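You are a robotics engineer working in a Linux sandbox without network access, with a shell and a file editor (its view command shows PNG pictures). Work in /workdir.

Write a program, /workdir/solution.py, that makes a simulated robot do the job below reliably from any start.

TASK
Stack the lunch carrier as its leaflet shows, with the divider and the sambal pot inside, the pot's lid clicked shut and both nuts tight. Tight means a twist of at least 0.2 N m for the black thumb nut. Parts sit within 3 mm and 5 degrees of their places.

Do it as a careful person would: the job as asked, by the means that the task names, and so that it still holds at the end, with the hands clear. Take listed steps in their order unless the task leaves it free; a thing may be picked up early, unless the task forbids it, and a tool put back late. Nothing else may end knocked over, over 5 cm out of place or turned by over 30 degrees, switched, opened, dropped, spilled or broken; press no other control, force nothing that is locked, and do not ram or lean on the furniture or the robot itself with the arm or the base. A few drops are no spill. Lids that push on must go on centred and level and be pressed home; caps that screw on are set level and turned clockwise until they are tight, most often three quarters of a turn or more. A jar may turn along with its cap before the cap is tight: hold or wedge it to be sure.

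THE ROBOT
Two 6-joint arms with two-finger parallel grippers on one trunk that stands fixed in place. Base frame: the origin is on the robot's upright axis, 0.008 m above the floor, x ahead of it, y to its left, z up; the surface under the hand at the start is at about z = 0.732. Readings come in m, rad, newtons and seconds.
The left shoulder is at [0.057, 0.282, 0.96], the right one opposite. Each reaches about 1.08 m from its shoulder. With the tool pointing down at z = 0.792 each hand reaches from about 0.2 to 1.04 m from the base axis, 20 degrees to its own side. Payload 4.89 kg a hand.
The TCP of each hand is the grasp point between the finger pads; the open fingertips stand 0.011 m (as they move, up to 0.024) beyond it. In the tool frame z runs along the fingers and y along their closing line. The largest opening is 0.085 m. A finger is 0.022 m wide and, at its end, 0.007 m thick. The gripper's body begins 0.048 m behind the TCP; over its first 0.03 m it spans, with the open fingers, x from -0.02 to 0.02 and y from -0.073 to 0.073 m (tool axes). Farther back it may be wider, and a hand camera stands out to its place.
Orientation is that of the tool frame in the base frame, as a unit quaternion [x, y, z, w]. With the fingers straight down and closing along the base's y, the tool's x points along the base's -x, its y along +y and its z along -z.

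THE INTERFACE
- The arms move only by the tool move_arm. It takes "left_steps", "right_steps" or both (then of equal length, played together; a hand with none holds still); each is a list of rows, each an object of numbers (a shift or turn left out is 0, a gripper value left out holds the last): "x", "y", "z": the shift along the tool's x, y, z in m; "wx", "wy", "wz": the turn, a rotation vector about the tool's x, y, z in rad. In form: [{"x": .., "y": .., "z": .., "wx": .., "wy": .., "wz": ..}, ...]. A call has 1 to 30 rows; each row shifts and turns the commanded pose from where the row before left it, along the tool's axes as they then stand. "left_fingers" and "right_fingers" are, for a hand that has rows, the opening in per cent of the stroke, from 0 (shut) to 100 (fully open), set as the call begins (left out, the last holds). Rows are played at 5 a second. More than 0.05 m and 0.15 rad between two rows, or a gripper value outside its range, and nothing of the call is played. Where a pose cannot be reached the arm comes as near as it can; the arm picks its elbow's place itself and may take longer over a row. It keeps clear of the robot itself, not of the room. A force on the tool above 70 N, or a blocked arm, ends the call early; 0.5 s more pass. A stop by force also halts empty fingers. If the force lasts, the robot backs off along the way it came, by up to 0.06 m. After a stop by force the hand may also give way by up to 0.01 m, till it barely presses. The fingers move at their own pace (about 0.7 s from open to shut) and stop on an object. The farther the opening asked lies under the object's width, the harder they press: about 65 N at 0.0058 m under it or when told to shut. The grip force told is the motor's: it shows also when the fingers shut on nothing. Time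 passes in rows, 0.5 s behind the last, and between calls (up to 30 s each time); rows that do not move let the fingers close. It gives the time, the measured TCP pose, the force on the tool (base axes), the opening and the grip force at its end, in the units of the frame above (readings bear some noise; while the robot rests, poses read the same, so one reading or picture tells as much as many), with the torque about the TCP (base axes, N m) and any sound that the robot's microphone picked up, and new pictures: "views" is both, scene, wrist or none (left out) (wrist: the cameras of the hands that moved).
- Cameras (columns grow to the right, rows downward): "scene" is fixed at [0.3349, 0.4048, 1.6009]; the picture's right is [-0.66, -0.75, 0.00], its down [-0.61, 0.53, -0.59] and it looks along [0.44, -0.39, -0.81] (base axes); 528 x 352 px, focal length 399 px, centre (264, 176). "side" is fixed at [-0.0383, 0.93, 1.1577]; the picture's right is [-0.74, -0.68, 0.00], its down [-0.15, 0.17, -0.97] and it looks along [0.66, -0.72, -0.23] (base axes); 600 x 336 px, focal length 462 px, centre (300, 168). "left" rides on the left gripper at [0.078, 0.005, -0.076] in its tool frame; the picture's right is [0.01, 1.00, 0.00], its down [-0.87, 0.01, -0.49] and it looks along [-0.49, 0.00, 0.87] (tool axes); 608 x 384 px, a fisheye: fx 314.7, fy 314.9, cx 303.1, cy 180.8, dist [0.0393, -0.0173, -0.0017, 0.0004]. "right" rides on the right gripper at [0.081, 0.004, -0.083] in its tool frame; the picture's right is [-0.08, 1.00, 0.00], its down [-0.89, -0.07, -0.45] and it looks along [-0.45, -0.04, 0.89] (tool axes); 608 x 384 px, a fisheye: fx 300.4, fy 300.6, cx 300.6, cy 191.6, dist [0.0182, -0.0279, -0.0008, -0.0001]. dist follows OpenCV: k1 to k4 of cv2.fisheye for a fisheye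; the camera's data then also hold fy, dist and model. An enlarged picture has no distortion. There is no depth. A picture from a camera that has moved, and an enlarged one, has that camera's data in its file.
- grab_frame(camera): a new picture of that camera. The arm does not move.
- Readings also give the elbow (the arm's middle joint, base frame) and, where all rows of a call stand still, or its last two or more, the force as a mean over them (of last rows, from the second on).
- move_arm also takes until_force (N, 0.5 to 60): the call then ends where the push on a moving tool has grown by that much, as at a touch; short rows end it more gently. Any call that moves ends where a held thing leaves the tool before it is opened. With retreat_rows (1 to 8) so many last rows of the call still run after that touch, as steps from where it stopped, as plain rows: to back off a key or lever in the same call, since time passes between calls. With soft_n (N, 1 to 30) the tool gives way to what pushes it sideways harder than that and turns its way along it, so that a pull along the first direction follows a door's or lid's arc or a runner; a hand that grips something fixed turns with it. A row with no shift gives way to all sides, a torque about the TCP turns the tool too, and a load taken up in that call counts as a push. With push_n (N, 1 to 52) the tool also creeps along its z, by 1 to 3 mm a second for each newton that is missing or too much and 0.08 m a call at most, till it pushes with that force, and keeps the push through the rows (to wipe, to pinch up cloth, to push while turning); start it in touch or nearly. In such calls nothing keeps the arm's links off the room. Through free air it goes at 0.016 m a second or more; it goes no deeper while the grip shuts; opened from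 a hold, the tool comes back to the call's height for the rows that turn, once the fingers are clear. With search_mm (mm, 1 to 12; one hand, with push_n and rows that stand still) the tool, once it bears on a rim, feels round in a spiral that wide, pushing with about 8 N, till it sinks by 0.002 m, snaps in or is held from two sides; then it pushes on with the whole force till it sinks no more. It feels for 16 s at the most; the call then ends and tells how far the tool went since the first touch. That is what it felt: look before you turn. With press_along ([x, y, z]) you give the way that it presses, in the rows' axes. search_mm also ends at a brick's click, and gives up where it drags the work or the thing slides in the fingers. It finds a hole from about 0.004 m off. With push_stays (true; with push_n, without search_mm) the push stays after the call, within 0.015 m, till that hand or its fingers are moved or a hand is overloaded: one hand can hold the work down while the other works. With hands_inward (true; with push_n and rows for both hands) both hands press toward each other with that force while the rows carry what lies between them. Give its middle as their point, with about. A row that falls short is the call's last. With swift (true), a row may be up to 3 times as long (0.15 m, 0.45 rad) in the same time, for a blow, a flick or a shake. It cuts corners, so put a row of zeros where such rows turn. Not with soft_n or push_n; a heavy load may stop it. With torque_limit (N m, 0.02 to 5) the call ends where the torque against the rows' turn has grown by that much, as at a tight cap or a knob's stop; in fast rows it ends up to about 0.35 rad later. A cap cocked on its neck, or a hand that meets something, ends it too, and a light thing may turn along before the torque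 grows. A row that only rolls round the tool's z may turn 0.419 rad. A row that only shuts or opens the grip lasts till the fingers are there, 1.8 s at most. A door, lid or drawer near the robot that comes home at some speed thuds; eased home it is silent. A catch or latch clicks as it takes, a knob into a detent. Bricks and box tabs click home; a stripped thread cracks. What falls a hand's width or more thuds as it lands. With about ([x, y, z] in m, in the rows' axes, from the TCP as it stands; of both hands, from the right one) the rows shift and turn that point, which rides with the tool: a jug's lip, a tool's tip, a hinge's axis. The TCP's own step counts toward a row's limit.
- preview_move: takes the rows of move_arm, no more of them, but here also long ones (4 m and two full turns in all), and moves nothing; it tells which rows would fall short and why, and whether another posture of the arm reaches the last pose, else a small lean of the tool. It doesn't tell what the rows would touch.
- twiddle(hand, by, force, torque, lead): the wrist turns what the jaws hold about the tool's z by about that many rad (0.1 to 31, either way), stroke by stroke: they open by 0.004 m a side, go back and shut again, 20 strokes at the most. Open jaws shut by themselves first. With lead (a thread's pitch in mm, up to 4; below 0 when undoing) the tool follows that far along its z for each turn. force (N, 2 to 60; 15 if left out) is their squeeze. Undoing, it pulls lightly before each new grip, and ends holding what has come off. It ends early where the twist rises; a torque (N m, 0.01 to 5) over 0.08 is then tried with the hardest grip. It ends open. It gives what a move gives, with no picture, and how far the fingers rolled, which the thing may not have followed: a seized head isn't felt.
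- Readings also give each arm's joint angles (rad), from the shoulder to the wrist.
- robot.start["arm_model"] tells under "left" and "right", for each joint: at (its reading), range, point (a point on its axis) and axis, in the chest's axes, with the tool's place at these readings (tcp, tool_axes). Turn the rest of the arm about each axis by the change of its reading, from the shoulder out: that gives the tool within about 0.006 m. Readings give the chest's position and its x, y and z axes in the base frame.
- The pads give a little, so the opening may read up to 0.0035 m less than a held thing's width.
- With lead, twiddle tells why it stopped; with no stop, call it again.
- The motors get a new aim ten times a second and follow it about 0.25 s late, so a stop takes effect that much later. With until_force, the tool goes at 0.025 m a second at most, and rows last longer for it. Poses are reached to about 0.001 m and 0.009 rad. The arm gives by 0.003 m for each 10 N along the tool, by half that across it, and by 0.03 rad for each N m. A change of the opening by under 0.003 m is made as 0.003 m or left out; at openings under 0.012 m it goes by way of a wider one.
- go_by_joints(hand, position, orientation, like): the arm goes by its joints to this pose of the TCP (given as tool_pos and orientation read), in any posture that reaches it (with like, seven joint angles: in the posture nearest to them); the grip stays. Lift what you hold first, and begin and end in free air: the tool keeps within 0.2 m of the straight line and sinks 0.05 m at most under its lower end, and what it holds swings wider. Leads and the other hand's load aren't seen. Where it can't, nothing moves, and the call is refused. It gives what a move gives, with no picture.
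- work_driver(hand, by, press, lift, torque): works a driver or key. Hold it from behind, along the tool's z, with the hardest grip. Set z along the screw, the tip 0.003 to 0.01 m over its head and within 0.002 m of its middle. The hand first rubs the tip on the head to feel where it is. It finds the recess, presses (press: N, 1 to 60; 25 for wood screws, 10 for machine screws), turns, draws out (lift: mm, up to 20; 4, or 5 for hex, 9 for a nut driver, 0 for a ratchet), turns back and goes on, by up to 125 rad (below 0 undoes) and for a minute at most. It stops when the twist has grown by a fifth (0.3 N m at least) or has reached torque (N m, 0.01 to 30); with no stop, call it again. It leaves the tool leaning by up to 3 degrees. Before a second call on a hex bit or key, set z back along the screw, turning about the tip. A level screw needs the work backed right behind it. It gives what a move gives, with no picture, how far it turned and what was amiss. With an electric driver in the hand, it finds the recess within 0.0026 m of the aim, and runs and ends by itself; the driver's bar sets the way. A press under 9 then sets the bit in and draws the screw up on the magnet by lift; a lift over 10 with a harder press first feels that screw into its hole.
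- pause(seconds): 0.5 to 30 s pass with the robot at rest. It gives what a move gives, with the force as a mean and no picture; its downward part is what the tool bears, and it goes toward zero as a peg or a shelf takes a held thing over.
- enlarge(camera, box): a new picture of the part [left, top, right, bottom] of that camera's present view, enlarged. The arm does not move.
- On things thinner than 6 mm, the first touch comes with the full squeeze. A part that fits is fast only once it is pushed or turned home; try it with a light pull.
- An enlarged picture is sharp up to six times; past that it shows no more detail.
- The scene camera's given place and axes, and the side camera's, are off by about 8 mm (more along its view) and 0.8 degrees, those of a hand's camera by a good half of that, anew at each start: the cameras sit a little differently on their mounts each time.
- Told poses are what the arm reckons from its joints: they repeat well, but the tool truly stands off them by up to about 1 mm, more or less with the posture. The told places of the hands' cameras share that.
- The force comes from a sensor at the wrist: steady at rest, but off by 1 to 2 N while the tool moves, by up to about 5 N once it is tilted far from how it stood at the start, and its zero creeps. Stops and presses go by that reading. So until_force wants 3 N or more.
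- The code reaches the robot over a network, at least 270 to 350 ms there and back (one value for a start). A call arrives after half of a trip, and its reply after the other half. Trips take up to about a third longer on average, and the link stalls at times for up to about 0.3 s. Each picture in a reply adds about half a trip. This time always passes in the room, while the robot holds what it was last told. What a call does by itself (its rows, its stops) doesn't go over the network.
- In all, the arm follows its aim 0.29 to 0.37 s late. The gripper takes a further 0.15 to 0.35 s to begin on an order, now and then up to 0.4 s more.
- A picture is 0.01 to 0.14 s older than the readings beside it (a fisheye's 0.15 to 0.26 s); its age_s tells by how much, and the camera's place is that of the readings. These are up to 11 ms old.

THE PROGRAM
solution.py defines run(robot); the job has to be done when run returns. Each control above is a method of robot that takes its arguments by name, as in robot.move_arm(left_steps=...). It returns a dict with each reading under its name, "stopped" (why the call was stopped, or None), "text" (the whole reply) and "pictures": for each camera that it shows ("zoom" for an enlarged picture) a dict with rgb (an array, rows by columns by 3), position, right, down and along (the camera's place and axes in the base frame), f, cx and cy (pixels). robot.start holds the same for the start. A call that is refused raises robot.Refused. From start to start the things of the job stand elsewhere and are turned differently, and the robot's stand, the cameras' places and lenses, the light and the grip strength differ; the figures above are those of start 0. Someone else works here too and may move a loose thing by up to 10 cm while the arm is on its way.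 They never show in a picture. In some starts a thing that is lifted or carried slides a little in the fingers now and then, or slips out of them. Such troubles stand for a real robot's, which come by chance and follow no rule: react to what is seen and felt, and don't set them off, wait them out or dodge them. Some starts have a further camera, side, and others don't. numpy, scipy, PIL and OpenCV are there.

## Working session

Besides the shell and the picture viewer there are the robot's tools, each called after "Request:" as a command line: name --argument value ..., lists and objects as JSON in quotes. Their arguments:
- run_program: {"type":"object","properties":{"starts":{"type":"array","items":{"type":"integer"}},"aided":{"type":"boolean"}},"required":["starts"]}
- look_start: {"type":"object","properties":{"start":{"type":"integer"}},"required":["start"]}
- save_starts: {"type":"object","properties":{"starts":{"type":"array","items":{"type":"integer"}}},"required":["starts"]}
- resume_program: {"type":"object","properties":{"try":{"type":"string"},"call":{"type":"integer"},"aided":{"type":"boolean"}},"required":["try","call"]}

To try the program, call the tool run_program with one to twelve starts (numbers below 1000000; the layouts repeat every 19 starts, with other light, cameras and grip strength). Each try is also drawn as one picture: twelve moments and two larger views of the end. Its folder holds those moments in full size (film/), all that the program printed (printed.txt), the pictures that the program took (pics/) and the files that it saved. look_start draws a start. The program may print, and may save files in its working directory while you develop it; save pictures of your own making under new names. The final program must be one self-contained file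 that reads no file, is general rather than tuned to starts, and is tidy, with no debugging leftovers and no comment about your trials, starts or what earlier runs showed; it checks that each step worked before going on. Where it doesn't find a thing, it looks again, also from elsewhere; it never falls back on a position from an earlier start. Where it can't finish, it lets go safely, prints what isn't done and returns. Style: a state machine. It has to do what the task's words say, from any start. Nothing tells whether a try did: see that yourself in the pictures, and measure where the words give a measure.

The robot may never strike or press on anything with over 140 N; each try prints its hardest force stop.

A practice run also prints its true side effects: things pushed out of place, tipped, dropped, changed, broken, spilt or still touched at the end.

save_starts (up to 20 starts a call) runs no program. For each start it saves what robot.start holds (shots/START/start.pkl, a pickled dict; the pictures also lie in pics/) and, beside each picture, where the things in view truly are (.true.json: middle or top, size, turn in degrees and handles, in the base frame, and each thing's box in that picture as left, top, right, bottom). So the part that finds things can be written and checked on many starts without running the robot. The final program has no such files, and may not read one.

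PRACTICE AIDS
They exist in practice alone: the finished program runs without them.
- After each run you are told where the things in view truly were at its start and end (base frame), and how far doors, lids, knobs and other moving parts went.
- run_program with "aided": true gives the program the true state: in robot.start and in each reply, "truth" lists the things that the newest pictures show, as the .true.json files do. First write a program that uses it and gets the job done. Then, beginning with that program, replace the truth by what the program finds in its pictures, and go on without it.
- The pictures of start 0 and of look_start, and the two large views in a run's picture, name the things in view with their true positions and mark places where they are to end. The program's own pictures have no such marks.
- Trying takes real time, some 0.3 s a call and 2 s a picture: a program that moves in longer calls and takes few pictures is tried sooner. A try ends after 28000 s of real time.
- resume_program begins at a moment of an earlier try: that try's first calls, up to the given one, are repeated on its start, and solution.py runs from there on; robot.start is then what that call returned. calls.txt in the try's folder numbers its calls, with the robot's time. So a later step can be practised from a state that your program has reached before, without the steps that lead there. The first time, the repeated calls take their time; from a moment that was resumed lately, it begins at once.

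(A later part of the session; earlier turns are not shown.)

```bash
cd /workdir && . dev/env; wc -l src/*.py; ls dev keep
```

```text
   185 src/10_geom.py
   258 src/20_solids.py
    52 src/22_hand_shape.py
    88 src/25_calib.py
   217 src/30_parts.py
   190 src/35_find.py
   196 src/40_hand.py
   241 src/45_plan.py
    90 src/48_scene.py
   661 src/50_job.py
  2178 total
dev:
DC.json
DD.json
DH.json
DL.json
DN.json
DO.json
DP.json
DT.json
base0.py
both.py
build.py
collect.py
ed.py
env
fake.py
fallen.py
fallen_poses.pkl
fingers.pkl
hand0.py
harness.py
leaf.json
learn.py
lg
lib.py
mont.py
mounts.pkl
nt.py
runs.py
shapes_p.py
show.py
sift_mounts.pkl
sm.py
t_fallen.py
t_hold.py
t_leaf.py
t_load.py
t_loc.py
t_loc2.py
t_loc3.py
t_plan.py
t_right.py
t_scale.py
t_spot.py
t_upright.py
tq.py
tr.py
truth.json
truth0.py
x_drop.py
x_fall.py
x_nut1.py
x_prev.py
x_retest.py
x_room.py
x_truth.py

keep:
src_018
src_021
```

```bash
cd /workdir && cat src/50_job.py
```

```text
# ---------------------------------------------------------------- the job

TABLE_HEIGHTS = (0.73, 0.745)
SCALES = (0.93, 0.97, 1.01, 1.05)
STATIONS = [(0.5, 0.36), (0.76, 0.32), (0.5, 0.06), (0.68, 0.04)]
FOUND = 0.55        # the share of its edges that a thing has to show to be recognised,
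CONFIRMED = 0.45    # the share that will do for a part where it is expected,
STILL_THERE = 0.3   # and for the whole stack, many of whose edges are faint
PATIENCE = 12       # setbacks in one step before the job is given up
NEAR_SEAT = 2.5     # mm over its seat from which on a nut may come down at any stroke
OVERRUN = 4.0       # mm of thread past its seat after which a nut is taken to be turning idly
NUDGE = 0.08        # rad: the steps in which a nut is tightened


class State(Enum):
    CALIBRATE = auto()
    FIND_CARRIER = auto()
    READ_LEAFLET = auto()
    SEARCH = auto()
    FIND_PART = auto()
    PICK = auto()
    LIFT = auto()
    DRAG = auto()
    HAND_OVER = auto()
    INSPECT = auto()
    CARRY = auto()
    ALIGN = auto()
    INSERT = auto()
    RELEASE = auto()
    PRESS = auto()
    REACH_NUT = auto()
    STEADY = auto()
    RUN_DOWN = auto()
    TIGHTEN = auto()
    LET_UP = auto()
    CHECK = auto()
    SET_DOWN = auto()
    FINISH = auto()
    GIVE_UP = auto()
    END = auto()


def widened(points, by):
    middle = points.mean(axis=0)
    return points + by * unit(points - middle)


def is_tight(twists):
    return any(np.sum(np.greater(twists, twist)) >= count for twist, count in TIGHT.items())


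class Job:
    """Each state is the method of the same name; it returns the next state or raises a Setback."""

    def __init__(self, robot):
        self.robot = robot
        self.hands = {name: Hand(robot, name) for name in ("left", "right")}
        self.scene = Scene()
        self.setbacks = Counter()
        self.interrupted = State.READ_LEAFLET
        self.sweeps = {}
        self.carrier_views = []
        self.target = self.rest = self.seat = None
        self.stroke = self.hold = None

    @property
    def tries(self):
        """How often the present step has been set back."""
        return self.setbacks[len(self.scene.done)]

    @property
    def step(self):
        return self.scene.to_do[0]

    @property
    def hand(self):
        return self.hands[self.step.hand]

    @property
    def part(self):
        """The part of the present step, as it is held standing or fallen over."""
        fallen = self.target is not None and tilt_of(self.target.pose) > FALLEN
        return self.step.part.looks[-1 if fallen else 0]

    def other(self, hand):
        return self.hands["left" if hand.name == "right" else "right"]

    def size(self, millimetres):
        return millimetres * MM * self.scene.carrier.scale

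    def run(self, state=State.CALIBRATE):
        while state is not State.END:
            enter(self, state)  #DEV
            try:
                state = getattr(self, state.name.lower())()
            except Setback as setback:
                state = self.recover(state, setback)
            except self.robot.Refused as refusal:
                state = self.recover(state, Setback(refusal))

    def recover(self, state, setback):
        print(f"{state.name.lower()}: {setback}")
        log("SETBACK", setback)  #DEV
        self.setbacks[len(self.scene.done)] += 1
        if state in (State.FINISH, State.GIVE_UP):
            return State.END
        lost = self.hand.load and not self.hand.grips_something
        if lost:
            self.hand.load = None
        self.stroke = None
        if self.tries > PATIENCE:
            return State.GIVE_UP
        if self.hold is not None:
            return State.LET_UP
        if setback.state is State.FIND_CARRIER:
            self.interrupted = state
        return State.SEARCH if lost else setback.state or state

    # ---- moves and looks that several states use

    def travel(self, hand, goal, **options):
        hand.move(*route(hand, goal, self.scene.cloud()), **options)

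    def park(self, hand):
        home = hand_pose((0.44, SIDE_ROOM[hand.name] * hand.side, 1.05))
        if gap(hand.pose, home)[0] > 0.02:
            self.travel(hand, home, rest=0)

    def make_room(self, hand):
        self.park(self.other(hand))

    def sweep(self, hand):
        """Pictures of this hand's side of the table; after each setback they are taken from other places."""
        self.make_room(hand)
        change = 0.07 * np.sin(2.2 * self.setbacks.total())
        views = []
        for x, y in STATIONS:
            station = hand_pose((x - abs(change) / 2, (y + change) * hand.side, 1.045), 6 * change)
            self.travel(hand, hand.kept_in(station))
            views.append(hand.look())
        return views

    def two_views(self, hand, marks, facing=hand_pose((0, 0, 0))):
        views = []
        for pose in viewpoints(hand, marks, facing, self.scene.cloud(), 0.22):
            self.travel(hand, pose)
            views += screened([hand.zoom(widened(marks, 6 * MM))], [hand.held] if hand.load else [])
        return views

    def examine(self, guess):
        """The part near a guess, or None. One that doesn't stand plainly is looked at from a second side."""
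        hand, part, guesses, views = self.hand, self.step.part, [guess], []
        for yaw in (0, 1.2 * hand.side):
            marks = widened(best_of(guesses).corners(), 0.028 if part.ears or self.tries else 8 * MM)
            views += self.two_views(hand, marks, hand_pose((0, 0, 0), yaw))
            if self.tries:
                guesses = respot(part, best_of(guesses), views, 0.02, np.arange(-3, 4) * 8 * MM)
            body = locate(part, guesses, views)
            likeness = best_of(respot(part, body, views)).match
            found = body.match > FOUND + max(part.faintest - likeness, 0) and has_colour(part, body, views)
            note("part", body, views, likeness=likeness, found=found)  #DEV
            if body.match < 0.7 * FOUND or found and tilt_of(body.pose) < 0.33:
                break
        return body if found and not self.scene.is_taken(body.point(part.middle)) else None

    def measure_carrier(self, hand, facing, added=()):
        scene = self.scene
        self.carrier_views = views = self.two_views(hand, scene.stack_marks(), facing)
        stack = fit(scene.stack(added, but=self.step), views, leeway(4, 1.5, 0, 0.04), 5 * MM)
        stack = polish(stack, views, leeway(2, 1, 0, 0.02))
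        note("stack", stack, views)  #DEV
        if stack.match < STILL_THERE:
            raise Setback("the carrier isn't where it was", State.FIND_CARRIER)
        scene.carrier = scene.carrier.at(stack.pose)

    def measure_load(self, views):
        """Finds how the part lies in the fingers; tells how far that is from how it was thought to lie."""
        hand, before = self.hand, self.hand.held
        held = in_fingers(self.part, before, hand.pose, hand.opening, views)
        note("load", held, views, twist_of=inverse(hand.pose) @ held.pose @ inverse(hand.load.pose))  #DEV
        if held.match < CONFIRMED or not hand.grips_something:
            raise Setback(f"the {self.step.part.name} isn't in the fingers as it should be", State.SET_DOWN)
        hand.load = held.at(inverse(hand.pose) @ held.pose)
        return np.linalg.norm(held.corners() - before.corners(), axis=1).max()

    def over_seat(self, height):
        """The tool's pose that holds the part so many millimetres over its seat."""
        return shifted(self.seat, self.size(height) * Z) @ inverse(self.hand.load.pose)

    def seat_cost(self, hand):
        """What it costs this hand to seat the part, as a function of how that lies in its fingers."""
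        cloud = self.scene.stack().cloud()
        return lambda in_hand: best_seat(hand, self.step, self.scene.carrier, in_hand, cloud)[0]

    def choose_grip(self):
        """The tool's pose for taking the part; notes where the part is set down if it can't be used as it is."""
        hand, part, body, scene = self.hand, self.part, self.target, self.scene
        cloud, self.rest = scene.cloud(but=body), body.pose
        if part is self.step.part:
            cost, grip = best_grip(hand, part, body, scene.table, cloud, self.seat_cost(hand))
        elif part is DIVIDER.fallen:
            cost, grip = best_grip(hand, part, body, scene.table, cloud)
        else:
            cost, grip, self.rest = best_righting(hand, part, body, scene.free_places(body), scene.table, cloud)
        log("grip", cost, None if grip is None else np.r_[hand_yaw(grip), np.arctan2(-grip[2, 0], -grip[2, 2]), self.rest[:3, 3], tilt_of(self.rest)])  #DEV
        if cost == np.inf:
            raise Setback(f"there is no room to take the {part.name}", State.DRAG if self.tries else State.SEARCH)
        return grip

    def choose_seat(self):
        scene, step = self.scene, self.step
        cost, yaw = best_seat(self.hand, step, scene.carrier, self.hand.load.pose, scene.stack().cloud())
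        log("seat", cost, yaw)  #DEV
        self.seat = upright(scene.carrier.point(step.seat), yaw_of(scene.carrier.pose) + yaw)

    def look_at_seat(self, proud):
        """Measures the carrier and the part set on it, which may stand so far (mm) over its seat.

        After a setback it looks from another side."""
        hand, step, scene = self.hand, self.step, self.scene
        diagonal = wrap(yaw_of(scene.carrier.pose) + np.pi / 4, np.pi / 2)
        facing = hand_pose((0, 0, 0), diagonal - np.copysign(np.pi / 2, diagonal) * (self.tries % 2))
        self.make_room(hand)
        self.measure_carrier(hand, facing, [] if proud else step.solids)
        views = screened(self.carrier_views, [scene.stack(but=step)])
        self.seat = upright(scene.carrier.point(step.seat), yaw_of(scene.carrier.pose))
        rough, fine = leeway(3, 3, 0.05, 0.05), leeway(2, 2, 0.03, 0.02)
        if step.part is DIVIDER:    # its ends are hidden in the slots
            rough[1] = fine[1] = 0
        guess = Body(step.part.solids, self.seat, scene.carrier.scale)
        body = best_of(fit(guess.at(shifted(self.seat, by * MM * Z)), views, rough) for by in np.arange(0, proud + 7, 3))
        body = polish(body, views, fine)
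        note("check", body, views, twist_of=inverse(self.seat) @ body.pose)  #DEV
        return body

    def sits(self, body, proud):
        """Whether the part is in its place, or no more than so many millimetres over it."""
        off = inverse(self.seat) @ body.pose
        angle = tilt_of(off) if self.step.part.is_round else gap(self.seat, body.pose)[1]
        doubt = self.step.part.doubt
        return (body.match > CONFIRMED and np.linalg.norm(off[:2, 3]) < 3 * MM and angle < 0.07
                and -doubt < off[2, 3] / MM < proud + doubt)

    def seated_part(self, proud):
        """The part in its place. If two looks show that it isn't, it has to be taken again."""
        for _ in range(2):
            body = self.look_at_seat(proud)
            if self.sits(body, proud):
                self.step.raised = (self.step.part is NUT) * (body.position[2] - self.seat[2, 3]) / self.size(1)
                return body
            self.setbacks[len(self.scene.done)] += 1
        raise Setback(f"the {self.step.part.name} isn't in its place",
                      State.SEARCH if self.step.action == "fit" else State.REACH_NUT)

    def let_go(self):
        hand, part = self.hand, self.part
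        hand.set_fingers(max(self.size(part.width) + SLACK * MM, 14 * MM))
        hand.load = None
        hand.move(hand.pose @ frame(-self.size(2 * part.depth + 12) * Z), stride=8 * MM, rest=0)

    def keep_steady(self):
        """Keeps up the other hand's push on the lid; it is harder after each setback."""
        hand, holder = self.hand, self.other(self.hand)
        if hand.reply["time"] > holder.reply["time"]:
            holder.read(hand.reply)
        if not holder.bear_down(20 + 2 * self.tries):
            raise Setback("the steadying hand has lost the lid")

    def swing_back(self, turned):
        """Lets go of the nut and returns to where the stroke begins."""
        hand = self.hand
        if not hand.grips_something:
            raise Setback("the nut has left the fingers")
        hand.swing(self.stroke, -turned, self.size(NUT.width) + SLACK * MM)
        self.step.raised -= PITCH * turned / (2 * np.pi)

    # ---- states

    def calibrate(self):
        for hand in self.hands.values():
            if hand.name in self.sweeps:
                continue
            sweep, views, station = self.sweep(hand), [], at_height(hand.pose, 1.01)[:3, 3]
            pads, tool = View(hand.enlarged(apply(hand.pose, [(0, -0.058, -0.01), (0, 0.058, -0.01)]))), hand.pose
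            for yaw in (-0.55, -1.6, 1.6, 0.55):
                hand.move(hand_pose(station, yaw))
                views.append(hand.zoom(apply(hand.pose, circle_of((-0.06, 0, 0.25), 0.17))))
            mount = calibrate(views + sweep, Level(station - 0.3, station + 0.3, 0.75, 0.7 * MM), pads, tool)
            if mount is None:
                raise Setback(f"the {hand.name} camera's place couldn't be measured")
            hand.mount, self.sweeps[hand.name] = mount, sweep
            for view in sweep:
                view.pose = view.told @ mount
        return State.FIND_CARRIER

    def find_carrier(self):
        scene, first = self.scene, self.scene.carrier is None
        hand = self.other(self.hand) if self.hand.load else self.hand
        top, base = scene.top_storey()
        storeys = [solid.moved(step.seat) for step in scene.done if step.part.ears for solid in step.part.core]
        ears = [solid.moved(step.seat) for step in scene.done
                for solid in (step.part.core if step.part is HANDLE else step.part.ears)]
        whole = Part("carrier", GREEN_TIN.core + storeys, top.cues, RODS + ears)
        views = sum(self.sweeps.values(), []) if first and not self.setbacks else self.sweep(hand)
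        tables, scales = (TABLE_HEIGHTS, SCALES) if first else ([scene.table], [scene.carrier.scale])
        lift = base * MM * np.mean(scales)
        last = scene.carrier
        for guess in spot(top, views, (0.45, -0.25), (0.98, 0.28), np.add(tables, lift), scales, 4):
            if top is GREEN_TIN and not has_colour(top, guess, views):
                continue
            scene.carrier = Body(GREEN_TIN.solids, shifted(guess.pose, -lift * Z), guess.scale)
            marks = scene.carrier.point(np.vstack([circle_of(z * Z, 80) for z in (BASE_HEIGHT, ROD_TOP)]))
            close = []
            for aside in np.linspace(-0.075, 0.075, 4):
                hand.move(hand.drawn_in(hand_pose(scene.carrier.position + (-0.03, aside, 0.25 if first else 0.3))))
                close.append(hand.zoom(marks))
            body = locate(whole, [scene.carrier], close, 0.03 if first else 0.0)
            note("carrier", body, close)  #DEV
            if body.match > (STILL_THERE if storeys else FOUND) and tilt_of(body.pose) < 0.03:
< truncated lines 322-384 >
...ps.append(hand.touch_points())
            hand.move(before)
            raise Setback(f"the fingers met something on the way to the {part.name}", State.FIND_PART)
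        if not hand.grip(self.size(part.width), part.squeezes, 3.0 if self.tries else 2.2):
            self.let_go()
            raise Setback(f"the fingers missed the {part.name}", State.FIND_PART)
        in_hand = inverse(hand.pose) @ near.pose
        hand.load, hand.heard = near.at(flat_in_pads(in_hand) if part is DIVIDER else in_hand), ""
        self.scene.guesses[self.step.part].pop(0)
        return State.LIFT

    def lift(self):
        hand, part = self.hand, self.part
        hand.move(shifted(hand.pose, (self.target.position[2] + APPROACH - hand.held.position[2]) * Z), stride=0.01)
        self.measure_load([hand.zoom(widened(hand.held.corners(), 8 * MM))])
        if part is not self.step.part:
            raise Setback(f"the {part.name} has to be righted", State.HAND_OVER if part is DIVIDER.fallen else State.SET_DOWN)
        return State.INSPECT

    def drag(self):
        """Bears with shut fingers on a part that can't be taken where it lies, and draws it into the open."""
        hand, body, scene = self.hand, self.target, self.scene
        tool, way = best_drag(hand, body, scene.table, scene.cloud(but=body))
        scene.bumps = []
        log("drag", way, None if tool is None else tool[:3, 3])  #DEV
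        if tool is None:
            raise Setback(f"the fingers can't get at the {self.part.name}", State.SEARCH)
        self.travel(hand, shifted(tool, 0.02 * Z), width=0)
        if hand.feel((shifted(tool, -(np.ptp(body.corners()[:, 2]) + 5 * MM) * Z), 3 * MM)) and hand.bear_down(5):
            hand.feel((shifted(hand.pose, way - 1.5 * MM * Z), 4 * MM), force=12.0)
            body.pose = shifted(body.pose, (hand.pose - tool)[:3, 3] * [0.8, 0.8, 0])
        hand.move(shifted(hand.pose, APPROACH * Z), stride=0.01, rest=0)
        return State.FIND_PART

    def hand_over(self):
        """A divider that lay flat has been taken by its edges; the other hand takes it by its faces and goes on."""
        giver, taker, scene = self.hand, self.other(self.hand), self.scene
        self.make_room(giver)
        offer, grip = best_meeting(giver, taker, scene.table, scene.cloud(), self.seat_cost(taker))
        if offer is None:
            raise Setback("the hands can't meet", State.SET_DOWN)
        hold = inverse(offer @ giver.load.pose) @ grip
        self.travel(giver, offer)
        self.measure_load([giver.zoom(widened(giver.held.corners(), 8 * MM))])
        grip = giver.held.pose @ hold
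        log("meeting", hand_yaw(offer), hand_yaw(grip), six(hold))  #DEV
        way_in = [grip @ frame(-back * Z) for back in (0.12, APPROACH)]
        taker.move(*way_in, width=self.size(DIVIDER.width) + DIVIDER.gape * MM)
        if taker.feel((grip, 5 * MM)) or not taker.grip(self.size(DIVIDER.width), DIVIDER.squeezes):
            taker.move(way_in[0], width=DIVIDER.gape * MM)
            giver.read(taker.reply)
            raise Setback("the other hand missed the divider", State.SET_DOWN)
        taker.load = giver.held.at(flat_in_pads(inverse(taker.pose) @ giver.held.pose))
        self.let_go()
        self.step.hand = taker.name
        self.rest = frame(foot_of(self.target), (hand_pose((0, 0, 0)) @ taker.load.pose)[:3, :3])
        self.target = self.target.at(self.rest)
        giver.move(giver.pose @ frame(-0.08 * Z), rest=0)
        self.make_room(taker)
        return State.INSPECT

    def inspect(self):
        """The divider is edge-on to the camera of the hand that holds it, so the other hand looks at its face."""
        if self.step.part is not DIVIDER:
            return State.CARRY
        hand, other = self.hand, self.other(self.hand)
        self.travel(hand, hand_pose((0.56, 0.08 * hand.side, 1.04)), rest=0)
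        marks = widened(hand.held.corners(), 15 * MM)
        facing = hand_pose((0, 0, 0), hand.side * np.pi / 2, 0.7)
        sight = other.bracket[:3, 3] + 0.3 * unit([-0.35, 0, 1])
        other.move(shifted(facing, marks.mean(axis=0) - apply(facing, sight)))
        hand.read(other.reply)
        views = screened([other.zoom(marks)], [Body(hand.blocks(hand.opening), hand.pose)])
        self.park(other)
        starts = [hand.pose @ frame(by * MM * Z) @ turn(angle * Y) @ hand.load.pose
                  for by in (0, 8) for angle in np.linspace(-0.4, 0.4, 9)]
        held = best_of(fit(hand.held.at(start), views, np.array([0, 5 * MM, 5 * MM, 0.08, 0, 0, 0]), 6 * MM)
                       for start in starts)
        note("inspect", held, views, twist_of=inverse(hand.held.pose) @ held.pose)  #DEV
        hand.load = held.at(inverse(hand.pose) @ held.pose)
        self.measure_load([hand.zoom(widened(hand.held.corners(), 8 * MM))])
        return State.CARRY

    def carry(self):
        self.make_room(self.hand)
        self.choose_seat()
        self.measure_carrier(self.hand, self.over_seat(0))
        self.choose_seat()
        return State.ALIGN

    def align(self):
        hand, step, scene = self.hand, self.step, self.scene
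        self.measure_load([hand.zoom(widened(hand.held.corners(), 8 * MM))])
        self.travel(hand, hand.drawn_in(self.over_seat(ROD_TOP + 16 - step.seat[2])), rest=0)
        hand.move(self.over_seat(step.entry + 12), stride=0.015)
        views = [hand.zoom(widened(np.vstack([hand.held.corners(), hand.held.corners() - 0.025 * Z]), 6 * MM))]
        if self.measure_load(views) > 3 * MM:
            raise Setback(f"the {step.part.name} has slid in the fingers")
        others = [scene.on_carrier([solid for solid in scene.stack().solids if solid not in step.host])]
        views = screened(screened(views, [hand.held]) + self.carrier_views, others)
        host = polish(scene.on_carrier(step.host), views, leeway(1.5, 1, 0, 0.01))
        note("host", host, views, moved=(host.position - scene.carrier.position) / MM)  #DEV
        one = fit(host, views[:1], leeway(1.5, 0, 0, 0.003), 1.5 * MM)  #DEV
        note("host1", one, views[:1], moved=(one.position - host.position) / MM)  #DEV
        if host.match < CONFIRMED:
            raise Setback("the carrier isn't where it was", State.CARRY)
        yaw = yaw_of(hand.held.pose)
        if not step.part.is_round:
            yaw += wrap(yaw_of(host.pose) - yaw, np.pi)
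        self.seat = upright(host.point(step.seat), yaw)
        return State.INSERT

    def insert(self):
        """Lowers the part into its place by feel; a nut that lands on the rod's tip is tried close by."""
        hand, step, aim = self.hand, self.step, self.seat
        legs = [(step.entry + 2, 2)] + [(step.entry - 6, 2), (6, 5)] * (step.entry > 20)
        legs.append((-1 if step.part is POT else -6, 2))
        around = np.vstack([circle_of(0, 0.8 * MM, 6)[[0, 2, 4, 1, 3, 5]], circle_of(0, 1.5 * MM, 10)])
        hand.move(self.over_seat(step.entry + 9), self.over_seat(step.entry + 5))
        for aside in [np.zeros(3)] + list(around) * (step.part is NUT):
            clear = at_height(hand.pose, self.over_seat(step.entry + 3.5)[2, 3])
            self.seat = shifted(aim, aside)
            hand.feel((clear, 3 * MM), *[(self.over_seat(height), stride * MM) for height, stride in legs])
            height = (hand.held.position[2] - self.seat[2, 3]) / self.size(1)
            log("inserted", height, six(inverse(aim) @ hand.held.pose))  #DEV
            if height < step.proud + step.part.doubt + 1 or not hand.grips_something:
                return State.RELEASE
        note("stopped", hand.held, [hand.zoom(widened(hand.held.corners(), 20 * MM))])  #DEV
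        hand.move(self.over_seat(max(height, step.entry) + 12), stride=5 * MM)
        raise Setback(f"the {step.part.name} was stopped {height:.0f} mm over its seat", State.INSPECT)

    def release(self):
        self.let_go()
        return State.PRESS if self.step.part is ORANGE_LID else State.CHECK

    def press(self):
        """Presses the middle of the pot's lid with the shut fingers, harder and harder until it clicks."""
        def clicked():
            return "snap" in hand.heard or "click" in hand.heard

        hand, yaw = self.hand, hand_yaw(self.hand.pose)
        lid = self.seated_part(self.step.proud)
        hand.set_fingers(0)
        top = hand_pose(lid.point(CAP_HEIGHT * Z) + fingertip(0) * Z, yaw)
        self.travel(hand, shifted(top, 0.02 * Z))
        free, pushes = hand.force[2], 0
        hand.feel((shifted(top, -5 * MM * Z), 2 * MM))
        while not clicked() and hand.force[2] - free < 56 and pushes < 20:
            hand.play([{"z": MM}] * 3)
            pushes += 1
        hand.play([{"z": -3 * MM}] * (pushes + 7))
        if not clicked():
            raise Setback("the pot's lid didn't click")
        return State.CHECK

    def reach_nut(self):
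        """Chooses which hand turns the nut and which steadies the carrier, and sets the fingers round the nut."""
        step, scene, plans = self.step, self.scene, []
        for hand in self.hands.values():
            nut = Body(NUT.solids, frame(scene.carrier.point(step.seat)), scene.carrier.scale)
            cost, stroke = best_stroke(hand, nut, scene.stack(but=step).cloud())
            if stroke:
                more, hold = best_hold(self.other(hand), scene.carrier, scene.stack().cloud(), hand, stroke)
                plans.append((cost + more, hand.name, stroke, hold))
        _, step.hand, stroke, hold = min(plans, default=(0, step.hand, None, None))
        if hold is None:
            raise Setback("there is no room to turn the nut", State.FIND_CARRIER)
        hand = self.hand
        hand.set_fingers(self.size(NUT.width) + SLACK * MM)
        seen = self.seated_part(step.proud).position
        error = np.r_[(seen + self.seat[:3, 3])[:2] / 2, self.seat[2, 3]] - nut.position
        self.stroke, self.hold = stroke.moved(error), shifted(hold, error)
        log("stroke", hand.name, stroke.angle, hand_yaw(stroke.start), stroke.lean, "hold", hand_yaw(hold), np.pi - tilt_of(hold))  #DEV
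        self.travel(hand, hand.drawn_in(shifted(self.stroke.start, 0.035 * Z)), rest=0)
        hand.move(shifted(self.stroke.start, 0.025 * Z))
        if hand.feel((self.stroke.start, 3 * MM)):
            raise Setback("the fingers met something on the way to the nut")
        return State.STEADY

    def steady(self):
        """The other hand comes down on the green lid, so that the carrier can't turn along with the nut."""
        holder, over = self.other(self.hand), shifted(self.hold, 0.015 * Z)
        holder.move(holder.kept_in(over @ frame(-0.12 * Z), wrist_of(over)), width=0, rest=0)
        holder.move(over @ frame(-0.04 * Z), over, stride=0.02)
        if not holder.feel((shifted(self.hold, -8 * MM * Z), 3 * MM)):
            raise Setback("the steadying hand didn't find the lid")
        return State.RUN_DOWN

    def run_down(self):
        """Turns the nut stroke by stroke, slowly near its seat, until it resists; one that is only started stays short."""
        hand, step, stroke = self.hand, self.step, self.stroke
        starting = step.action == "start"
        while step.raised > (NEAR_SEAT if starting else -OVERRUN):
            self.keep_steady()
            free = hand.twist_about(stroke.axis)
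            stopped = hand.swing(stroke, stroke.angle, 0, 0.41 if step.raised > NEAR_SEAT else 0.07, torque_limit=0.35)
            resists = stopped or hand.twist_about(stroke.axis) - free > SNUG
            log("tq", hand.twist_about(stroke.axis) - free + 9 * stopped, hand.borne, self.other(hand).borne)  #DEV
            self.swing_back(stroke.angle_of(hand.pose) if stopped else stroke.angle)
            if resists:
                return State.LET_UP if starting else State.TIGHTEN
            if np.linalg.norm(hand.borne[:2]) > 4:
                raise Setback("the nut has drifted against the open fingers")
        if not starting:
            raise Setback("the nut turns without coming down")
        return State.LET_UP

    def tighten(self):
        """Nudges the nut on, and reads the twist that it bears at rest, until it is tight."""
        hand, stroke, twists = self.hand, self.stroke, []
        while self.step.raised > -OVERRUN:
            free, turned = hand.twist_about(stroke.axis), 0.0
            while turned + NUDGE <= stroke.angle and not is_tight(twists):
                self.keep_steady()
                if hand.swing(stroke, NUDGE, None if turned else 0):
                    raise Setback("the nut has jammed or left the fingers")
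                twists.append(hand.twist_about(stroke.axis) - free)
                turned += NUDGE
                log("tq", twists[-1], hand.borne, self.other(hand).borne)  #DEV
            self.swing_back(turned)
            if is_tight(twists):
                return State.LET_UP
            if max(twists[-3:]) < SNUG / 2:
                return State.RUN_DOWN
        raise Setback("the nut doesn't get tight")

    def let_up(self):
        hand, holder = self.hand, self.other(self.hand)
        hold, self.hold = self.hold, None
        if self.stroke is None:
            hand.set_fingers(self.size(NUT.width) + SLACK * MM)
        if gap(holder.pose, hold)[0] < 0.06:
            over = shifted(holder.pose, 0.025 * Z)
            holder.move(over, stride=8 * MM, rest=0)
            holder.move(over @ frame(-0.04 * Z), holder.kept_in(over @ frame(-0.12 * Z), wrist_of(over)), rest=0)
        hand.move(shifted(hand.pose, 0.025 * Z), stride=8 * MM, rest=0)
        return State.CHECK if self.stroke else State.REACH_NUT

    def check(self):
        step, scene = self.step, self.scene
        self.seated_part(step.proud if step.part is NUT and step.action != "tighten" else 0)
        scene.done.append(scene.to_do.pop(0))
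        self.target, scene.bumps = None, []
        if not scene.to_do:
            return State.FINISH
        return State.FIND_PART if self.step.action == "fit" else State.REACH_NUT

    def set_down(self):
        """Sets the part down on the table, to take it anew."""
        hand = self.hand
        pose = self.rest @ inverse(hand.load.pose)
        self.make_room(hand)
        self.travel(hand, shifted(pose, APPROACH * Z))
        hand.feel((shifted(pose, -4 * MM * Z), 3 * MM))
        body = hand.held
        body.match = 1.0
        self.let_go()
        self.scene.add_guesses(self.step.part, [body])
        return State.FIND_PART

    def finish(self):
        for hand in self.hands.values():
            self.park(hand)
        return State.END

    def give_up(self):
        print("not done:", ", ".join(f"{step.action} the {step.part.name}" for step in self.scene.to_do))
        if self.hold is not None:
            self.let_up()
        if self.hand.load:
            self.set_down()
        for hand in self.hands.values():
            hand.set_fingers(hand.opening + SLACK * MM)
        return State.FINISH


def run(robot):
    Job(robot).run()
```

```bash
cd /workdir && sed -n 318,390p src/50_job.py; cat src/48_scene.py
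```

```text
                close.append(hand.zoom(marks))
            body = locate(whole, [scene.carrier], close, 0.03 if first else 0.0)
            note("carrier", body, close)  #DEV
            if body.match > (STILL_THERE if storeys else FOUND) and tilt_of(body.pose) < 0.03:
                scene.carrier = Body(GREEN_TIN.solids, body.pose, body.scale)
                break
        else:
            scene.carrier = last
            raise Setback("the carrier wasn't found")
        return self.interrupted

    def read_leaflet(self):
        """Finds the leaflet behind the carrier and takes the steps from it; then notes where the parts lie."""
        scene, (x, y, table) = self.scene, self.scene.carrier.position
        if self.tries:
            self.sweeps = {hand.name: self.sweep(hand) for hand in self.hands.values()}
        views = sum(self.sweeps.values(), [])
        guesses = spot(LEAFLET, views, (x + 0.05, y - 0.18), (x + 0.34, y + 0.18), [table], [1.0], 4)
        leaflet = best_of(fit(guess, views, leeway(6, 1, 0, 0.05), 12 * MM) for guess in guesses)
        tins = pictured_tins(leaflet, views)
        note("leaflet", leaflet, views)  #DEV
        if leaflet.match < STILL_THERE or tins is None:
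            raise Setback("the leaflet couldn't be read")
        scene.leaflet, scene.to_do = leaflet, steps_for(tins)
        for name, sweep in self.sweeps.items():
            scene.take_stock(self.hands[name], sweep)
        return State.FIND_PART

    def search(self):
        """Looks for the part on the table, and on the carrier, where it may have been left or fallen."""
        hand, step, scene = self.hand, self.step, self.scene
        hand.set_fingers(FULL_OPENING)
        body = self.look_at_seat(step.proud + 1)
        if self.sits(body, step.proud) and self.target is not None:
            return State.PRESS if step.part is ORANGE_LID else State.CHECK
        views = self.sweep(hand)
        scene.take_stock(hand, views)
        if self.target is not None or self.tries > 1:
            scene.add_guesses(step.part, [body] * bool(body.match > FOUND) + scene.on_top(step.part, self.carrier_views))
            scene.add_guesses(step.part, scene.strayed(step.part, hand, views), views)
        return State.FIND_PART

    def find_part(self):
        hand, part = self.hand, self.step.part
        self.make_room(hand)
        hand.set_fingers(self.size(part.width) + part.gape * MM)
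        guesses = self.scene.guesses[part]
        for guess in [guess for guess in guesses[:6] if guess.match > (0.5 if self.tries else 0.8) * guesses[0].match]:
            body = self.examine(guess)
            if body:
                guesses[0] = self.target = body
                return State.PICK
            guesses.pop(0)
        raise Setback(f"the {part.name} isn't where it was seen", State.SEARCH)

    def pick(self):
        hand, part, body = self.hand, self.part, self.target
        grip, fallen = self.choose_grip(), part is not self.step.part
        self.travel(hand, grip @ frame(-APPROACH * Z), width=self.size(part.width) + part.gape * MM if fallen else None)
        view, up = hand.zoom(widened(body.corners(), 8 * MM)), np.abs(body.pose[2, :3])
        near = fit(body, [view], np.r_[(2 - 1.7 * up) * MM, 0.02 * up, 0], 2.5 * MM)
        note("near", near, [view], moved=(near.position - body.position) / MM)  #DEV
        if near.match < CONFIRMED or gap(near.pose, body.pose)[0] > 3 * MM:
            raise Setback(f"the {part.name} has been moved", State.SEARCH)
        before, grip = hand.pose, near.pose @ inverse(body.pose) @ grip
        if hand.feel((grip, (3 if fallen else 5) * MM)) and gap(hand.pose, grip)[0] > 6 * MM * fallen:
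            self.scene.bumps.append(hand.touch_points())
            hand.move(before)
            raise Setback(f"the fingers met something on the way to the {part.name}", State.FIND_PART)
        if not hand.grip(self.size(part.width), part.squeezes, 3.0 if self.tries else 2.2):
            self.let_go()
            raise Setback(f"the fingers missed the {part.name}", State.FIND_PART)
        in_hand = inverse(hand.pose) @ near.pose


# ---------------------------------------------------------------- what is known of the table

class Scene:
    """The carrier with what is stacked on it, and the likeliest places of the parts that are still loose."""

    def __init__(self):
        self.carrier = self.leaflet = None
        self.done, self.to_do = [], steps_for([YELLOW_TIN, RED_TIN])
        self.guesses = {}
        self.bumps = []     # points at which a finger has met something unforeseen

    @property
    def table(self):
        return self.carrier.position[2]

    def on_carrier(self, solids):
        return Body(solids, self.carrier.pose, self.carrier.scale)

    def stack(self, added=(), but=None):
        """The carrier with what is on it, with some more solids, or without the part of one step."""
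        latest = {step.place: step for step in self.done if but is None or step.place != but.place}
        solids = [solid.moved(step.raised * Z) if step.raised else solid for step in latest.values() for solid in step.solids]
        return self.on_carrier(GREEN_TIN.solids + solids + list(added))

    def top_storey(self):
        """The topmost tin or lid, and the height (mm) from which its cues count."""
        storeys = [(step.part, step.seat[2]) for step in self.done if step.part.ears]
        return storeys[-1] if storeys else (GREEN_TIN, BASE_HEIGHT - TIN_HEIGHT)

    def stack_marks(self):
        """Points that a view of the carrier should take in."""
        part, base = self.top_storey()
        tips = [circle_of((side * ROD_X, 0, ROD_TOP), 9, 6) for side in (-1, 1)]
        return self.carrier.point(np.vstack(tips + [circle_of((base + part.height) * Z, 72)]))

    def loose(self):
        wanted = Counter(step.part for step in self.to_do if step.action == "fit")
        return [body for part, bodies in self.guesses.items() for body in bodies[:wanted[part]]]

    def cloud(self, but=None):
        """Points on everything that the hands have to keep clear of."""
        bodies = [] if self.carrier is None else [self.stack(), self.leaflet] + self.loose()
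        return np.vstack([np.zeros((0, 3))] + self.bumps + [body.cloud() for body in bodies if body not in (None, but)])

    def free_places(self, body):
        """Places where there is room to set this body down: in front of the carrier, or where it lies."""
        places = [np.array([0.5, self.carrier.position[1] + aside, self.table]) for aside in (0, -0.1, 0.1, -0.2)]
        room = np.linalg.norm(body.corners() - foot_of(body), axis=1).max() + 0.01
        cloud = self.cloud(but=body)
        return [place for place in places + [foot_of(body)] if np.linalg.norm(cloud - place, axis=1).min() > room]

    def is_taken(self, point):
        """Whether this point is the middle of a small part that an earlier step has put in its place."""
        middles = [step.seat + step.part.middle + step.raised * Z for step in self.done if step.part.is_round]
        return any(np.linalg.norm(self.carrier.local(point) - middle) < 11 for middle in middles)

    def on_top(self, part, views):
        """Where these views of the carrier show the part lying in its topmost tin or on its lid."""
        top, base = self.top_storey()
        middle = self.carrier.point((PLATE if top is GREEN_TIN else base + FLOOR) * Z)
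        return [body for look in part.looks if not part.ears
                for body in spot(look, views, middle[:2] - 0.06, middle[:2] + 0.06, [middle[2]], [self.carrier.scale], 2)]

    def strayed(self, part, hand, views):
        """Where these views of the table show the part fallen over, or lying on other things."""
        bases = self.table + np.array([0, 0.012, 0.03, 0.05] if part.fallen else [0.025, 0.04, 0.055])
        return spot(part.looks[-1], views, *hand.field(self.carrier), bases, [self.carrier.scale], 3)

    def add_guesses(self, part, bodies, views=()):
        """Adds places at which the part may be; those that fall on other things count for less."""
        others = [body for body in [self.carrier] + self.loose() if body not in self.guesses[part]]
        others = np.vstack([body.cloud()[:, :2] for body in others])
        likely = [body for body in bodies if body.match > part.faintest and (not views or has_colour(part, body, views))]
        for body in likely:
            if np.linalg.norm(others - body.point(part.middle)[:2], axis=1).min() < 10 * MM:
                body.match *= 0.62
        self.guesses[part] = sorted(self.guesses[part] + likely, key=lambda body: -body.match)

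    def take_stock(self, hand, views):
        """Notes where the views show this hand's parts; large parts go first, since they hide look-alikes."""
        for view in views:
            view.hide(self.leaflet.cloud())
        parts = {step.part for step in self.to_do if step.hand == hand.name and step.action == "fit"}
        self.guesses.update({part: [] for part in parts})
        for part in sorted(parts, key=LARGE_FIRST.index):
            found = spot(part, views, *hand.field(self.carrier), [self.table, self.table + 0.01], [self.carrier.scale], 6)
            self.add_guesses(part, found, views)
            log("stock", part.name, [(b.position.round(3).tolist(), round(float(b.match), 2)) for b in self.guesses[part]])  #DEV
```

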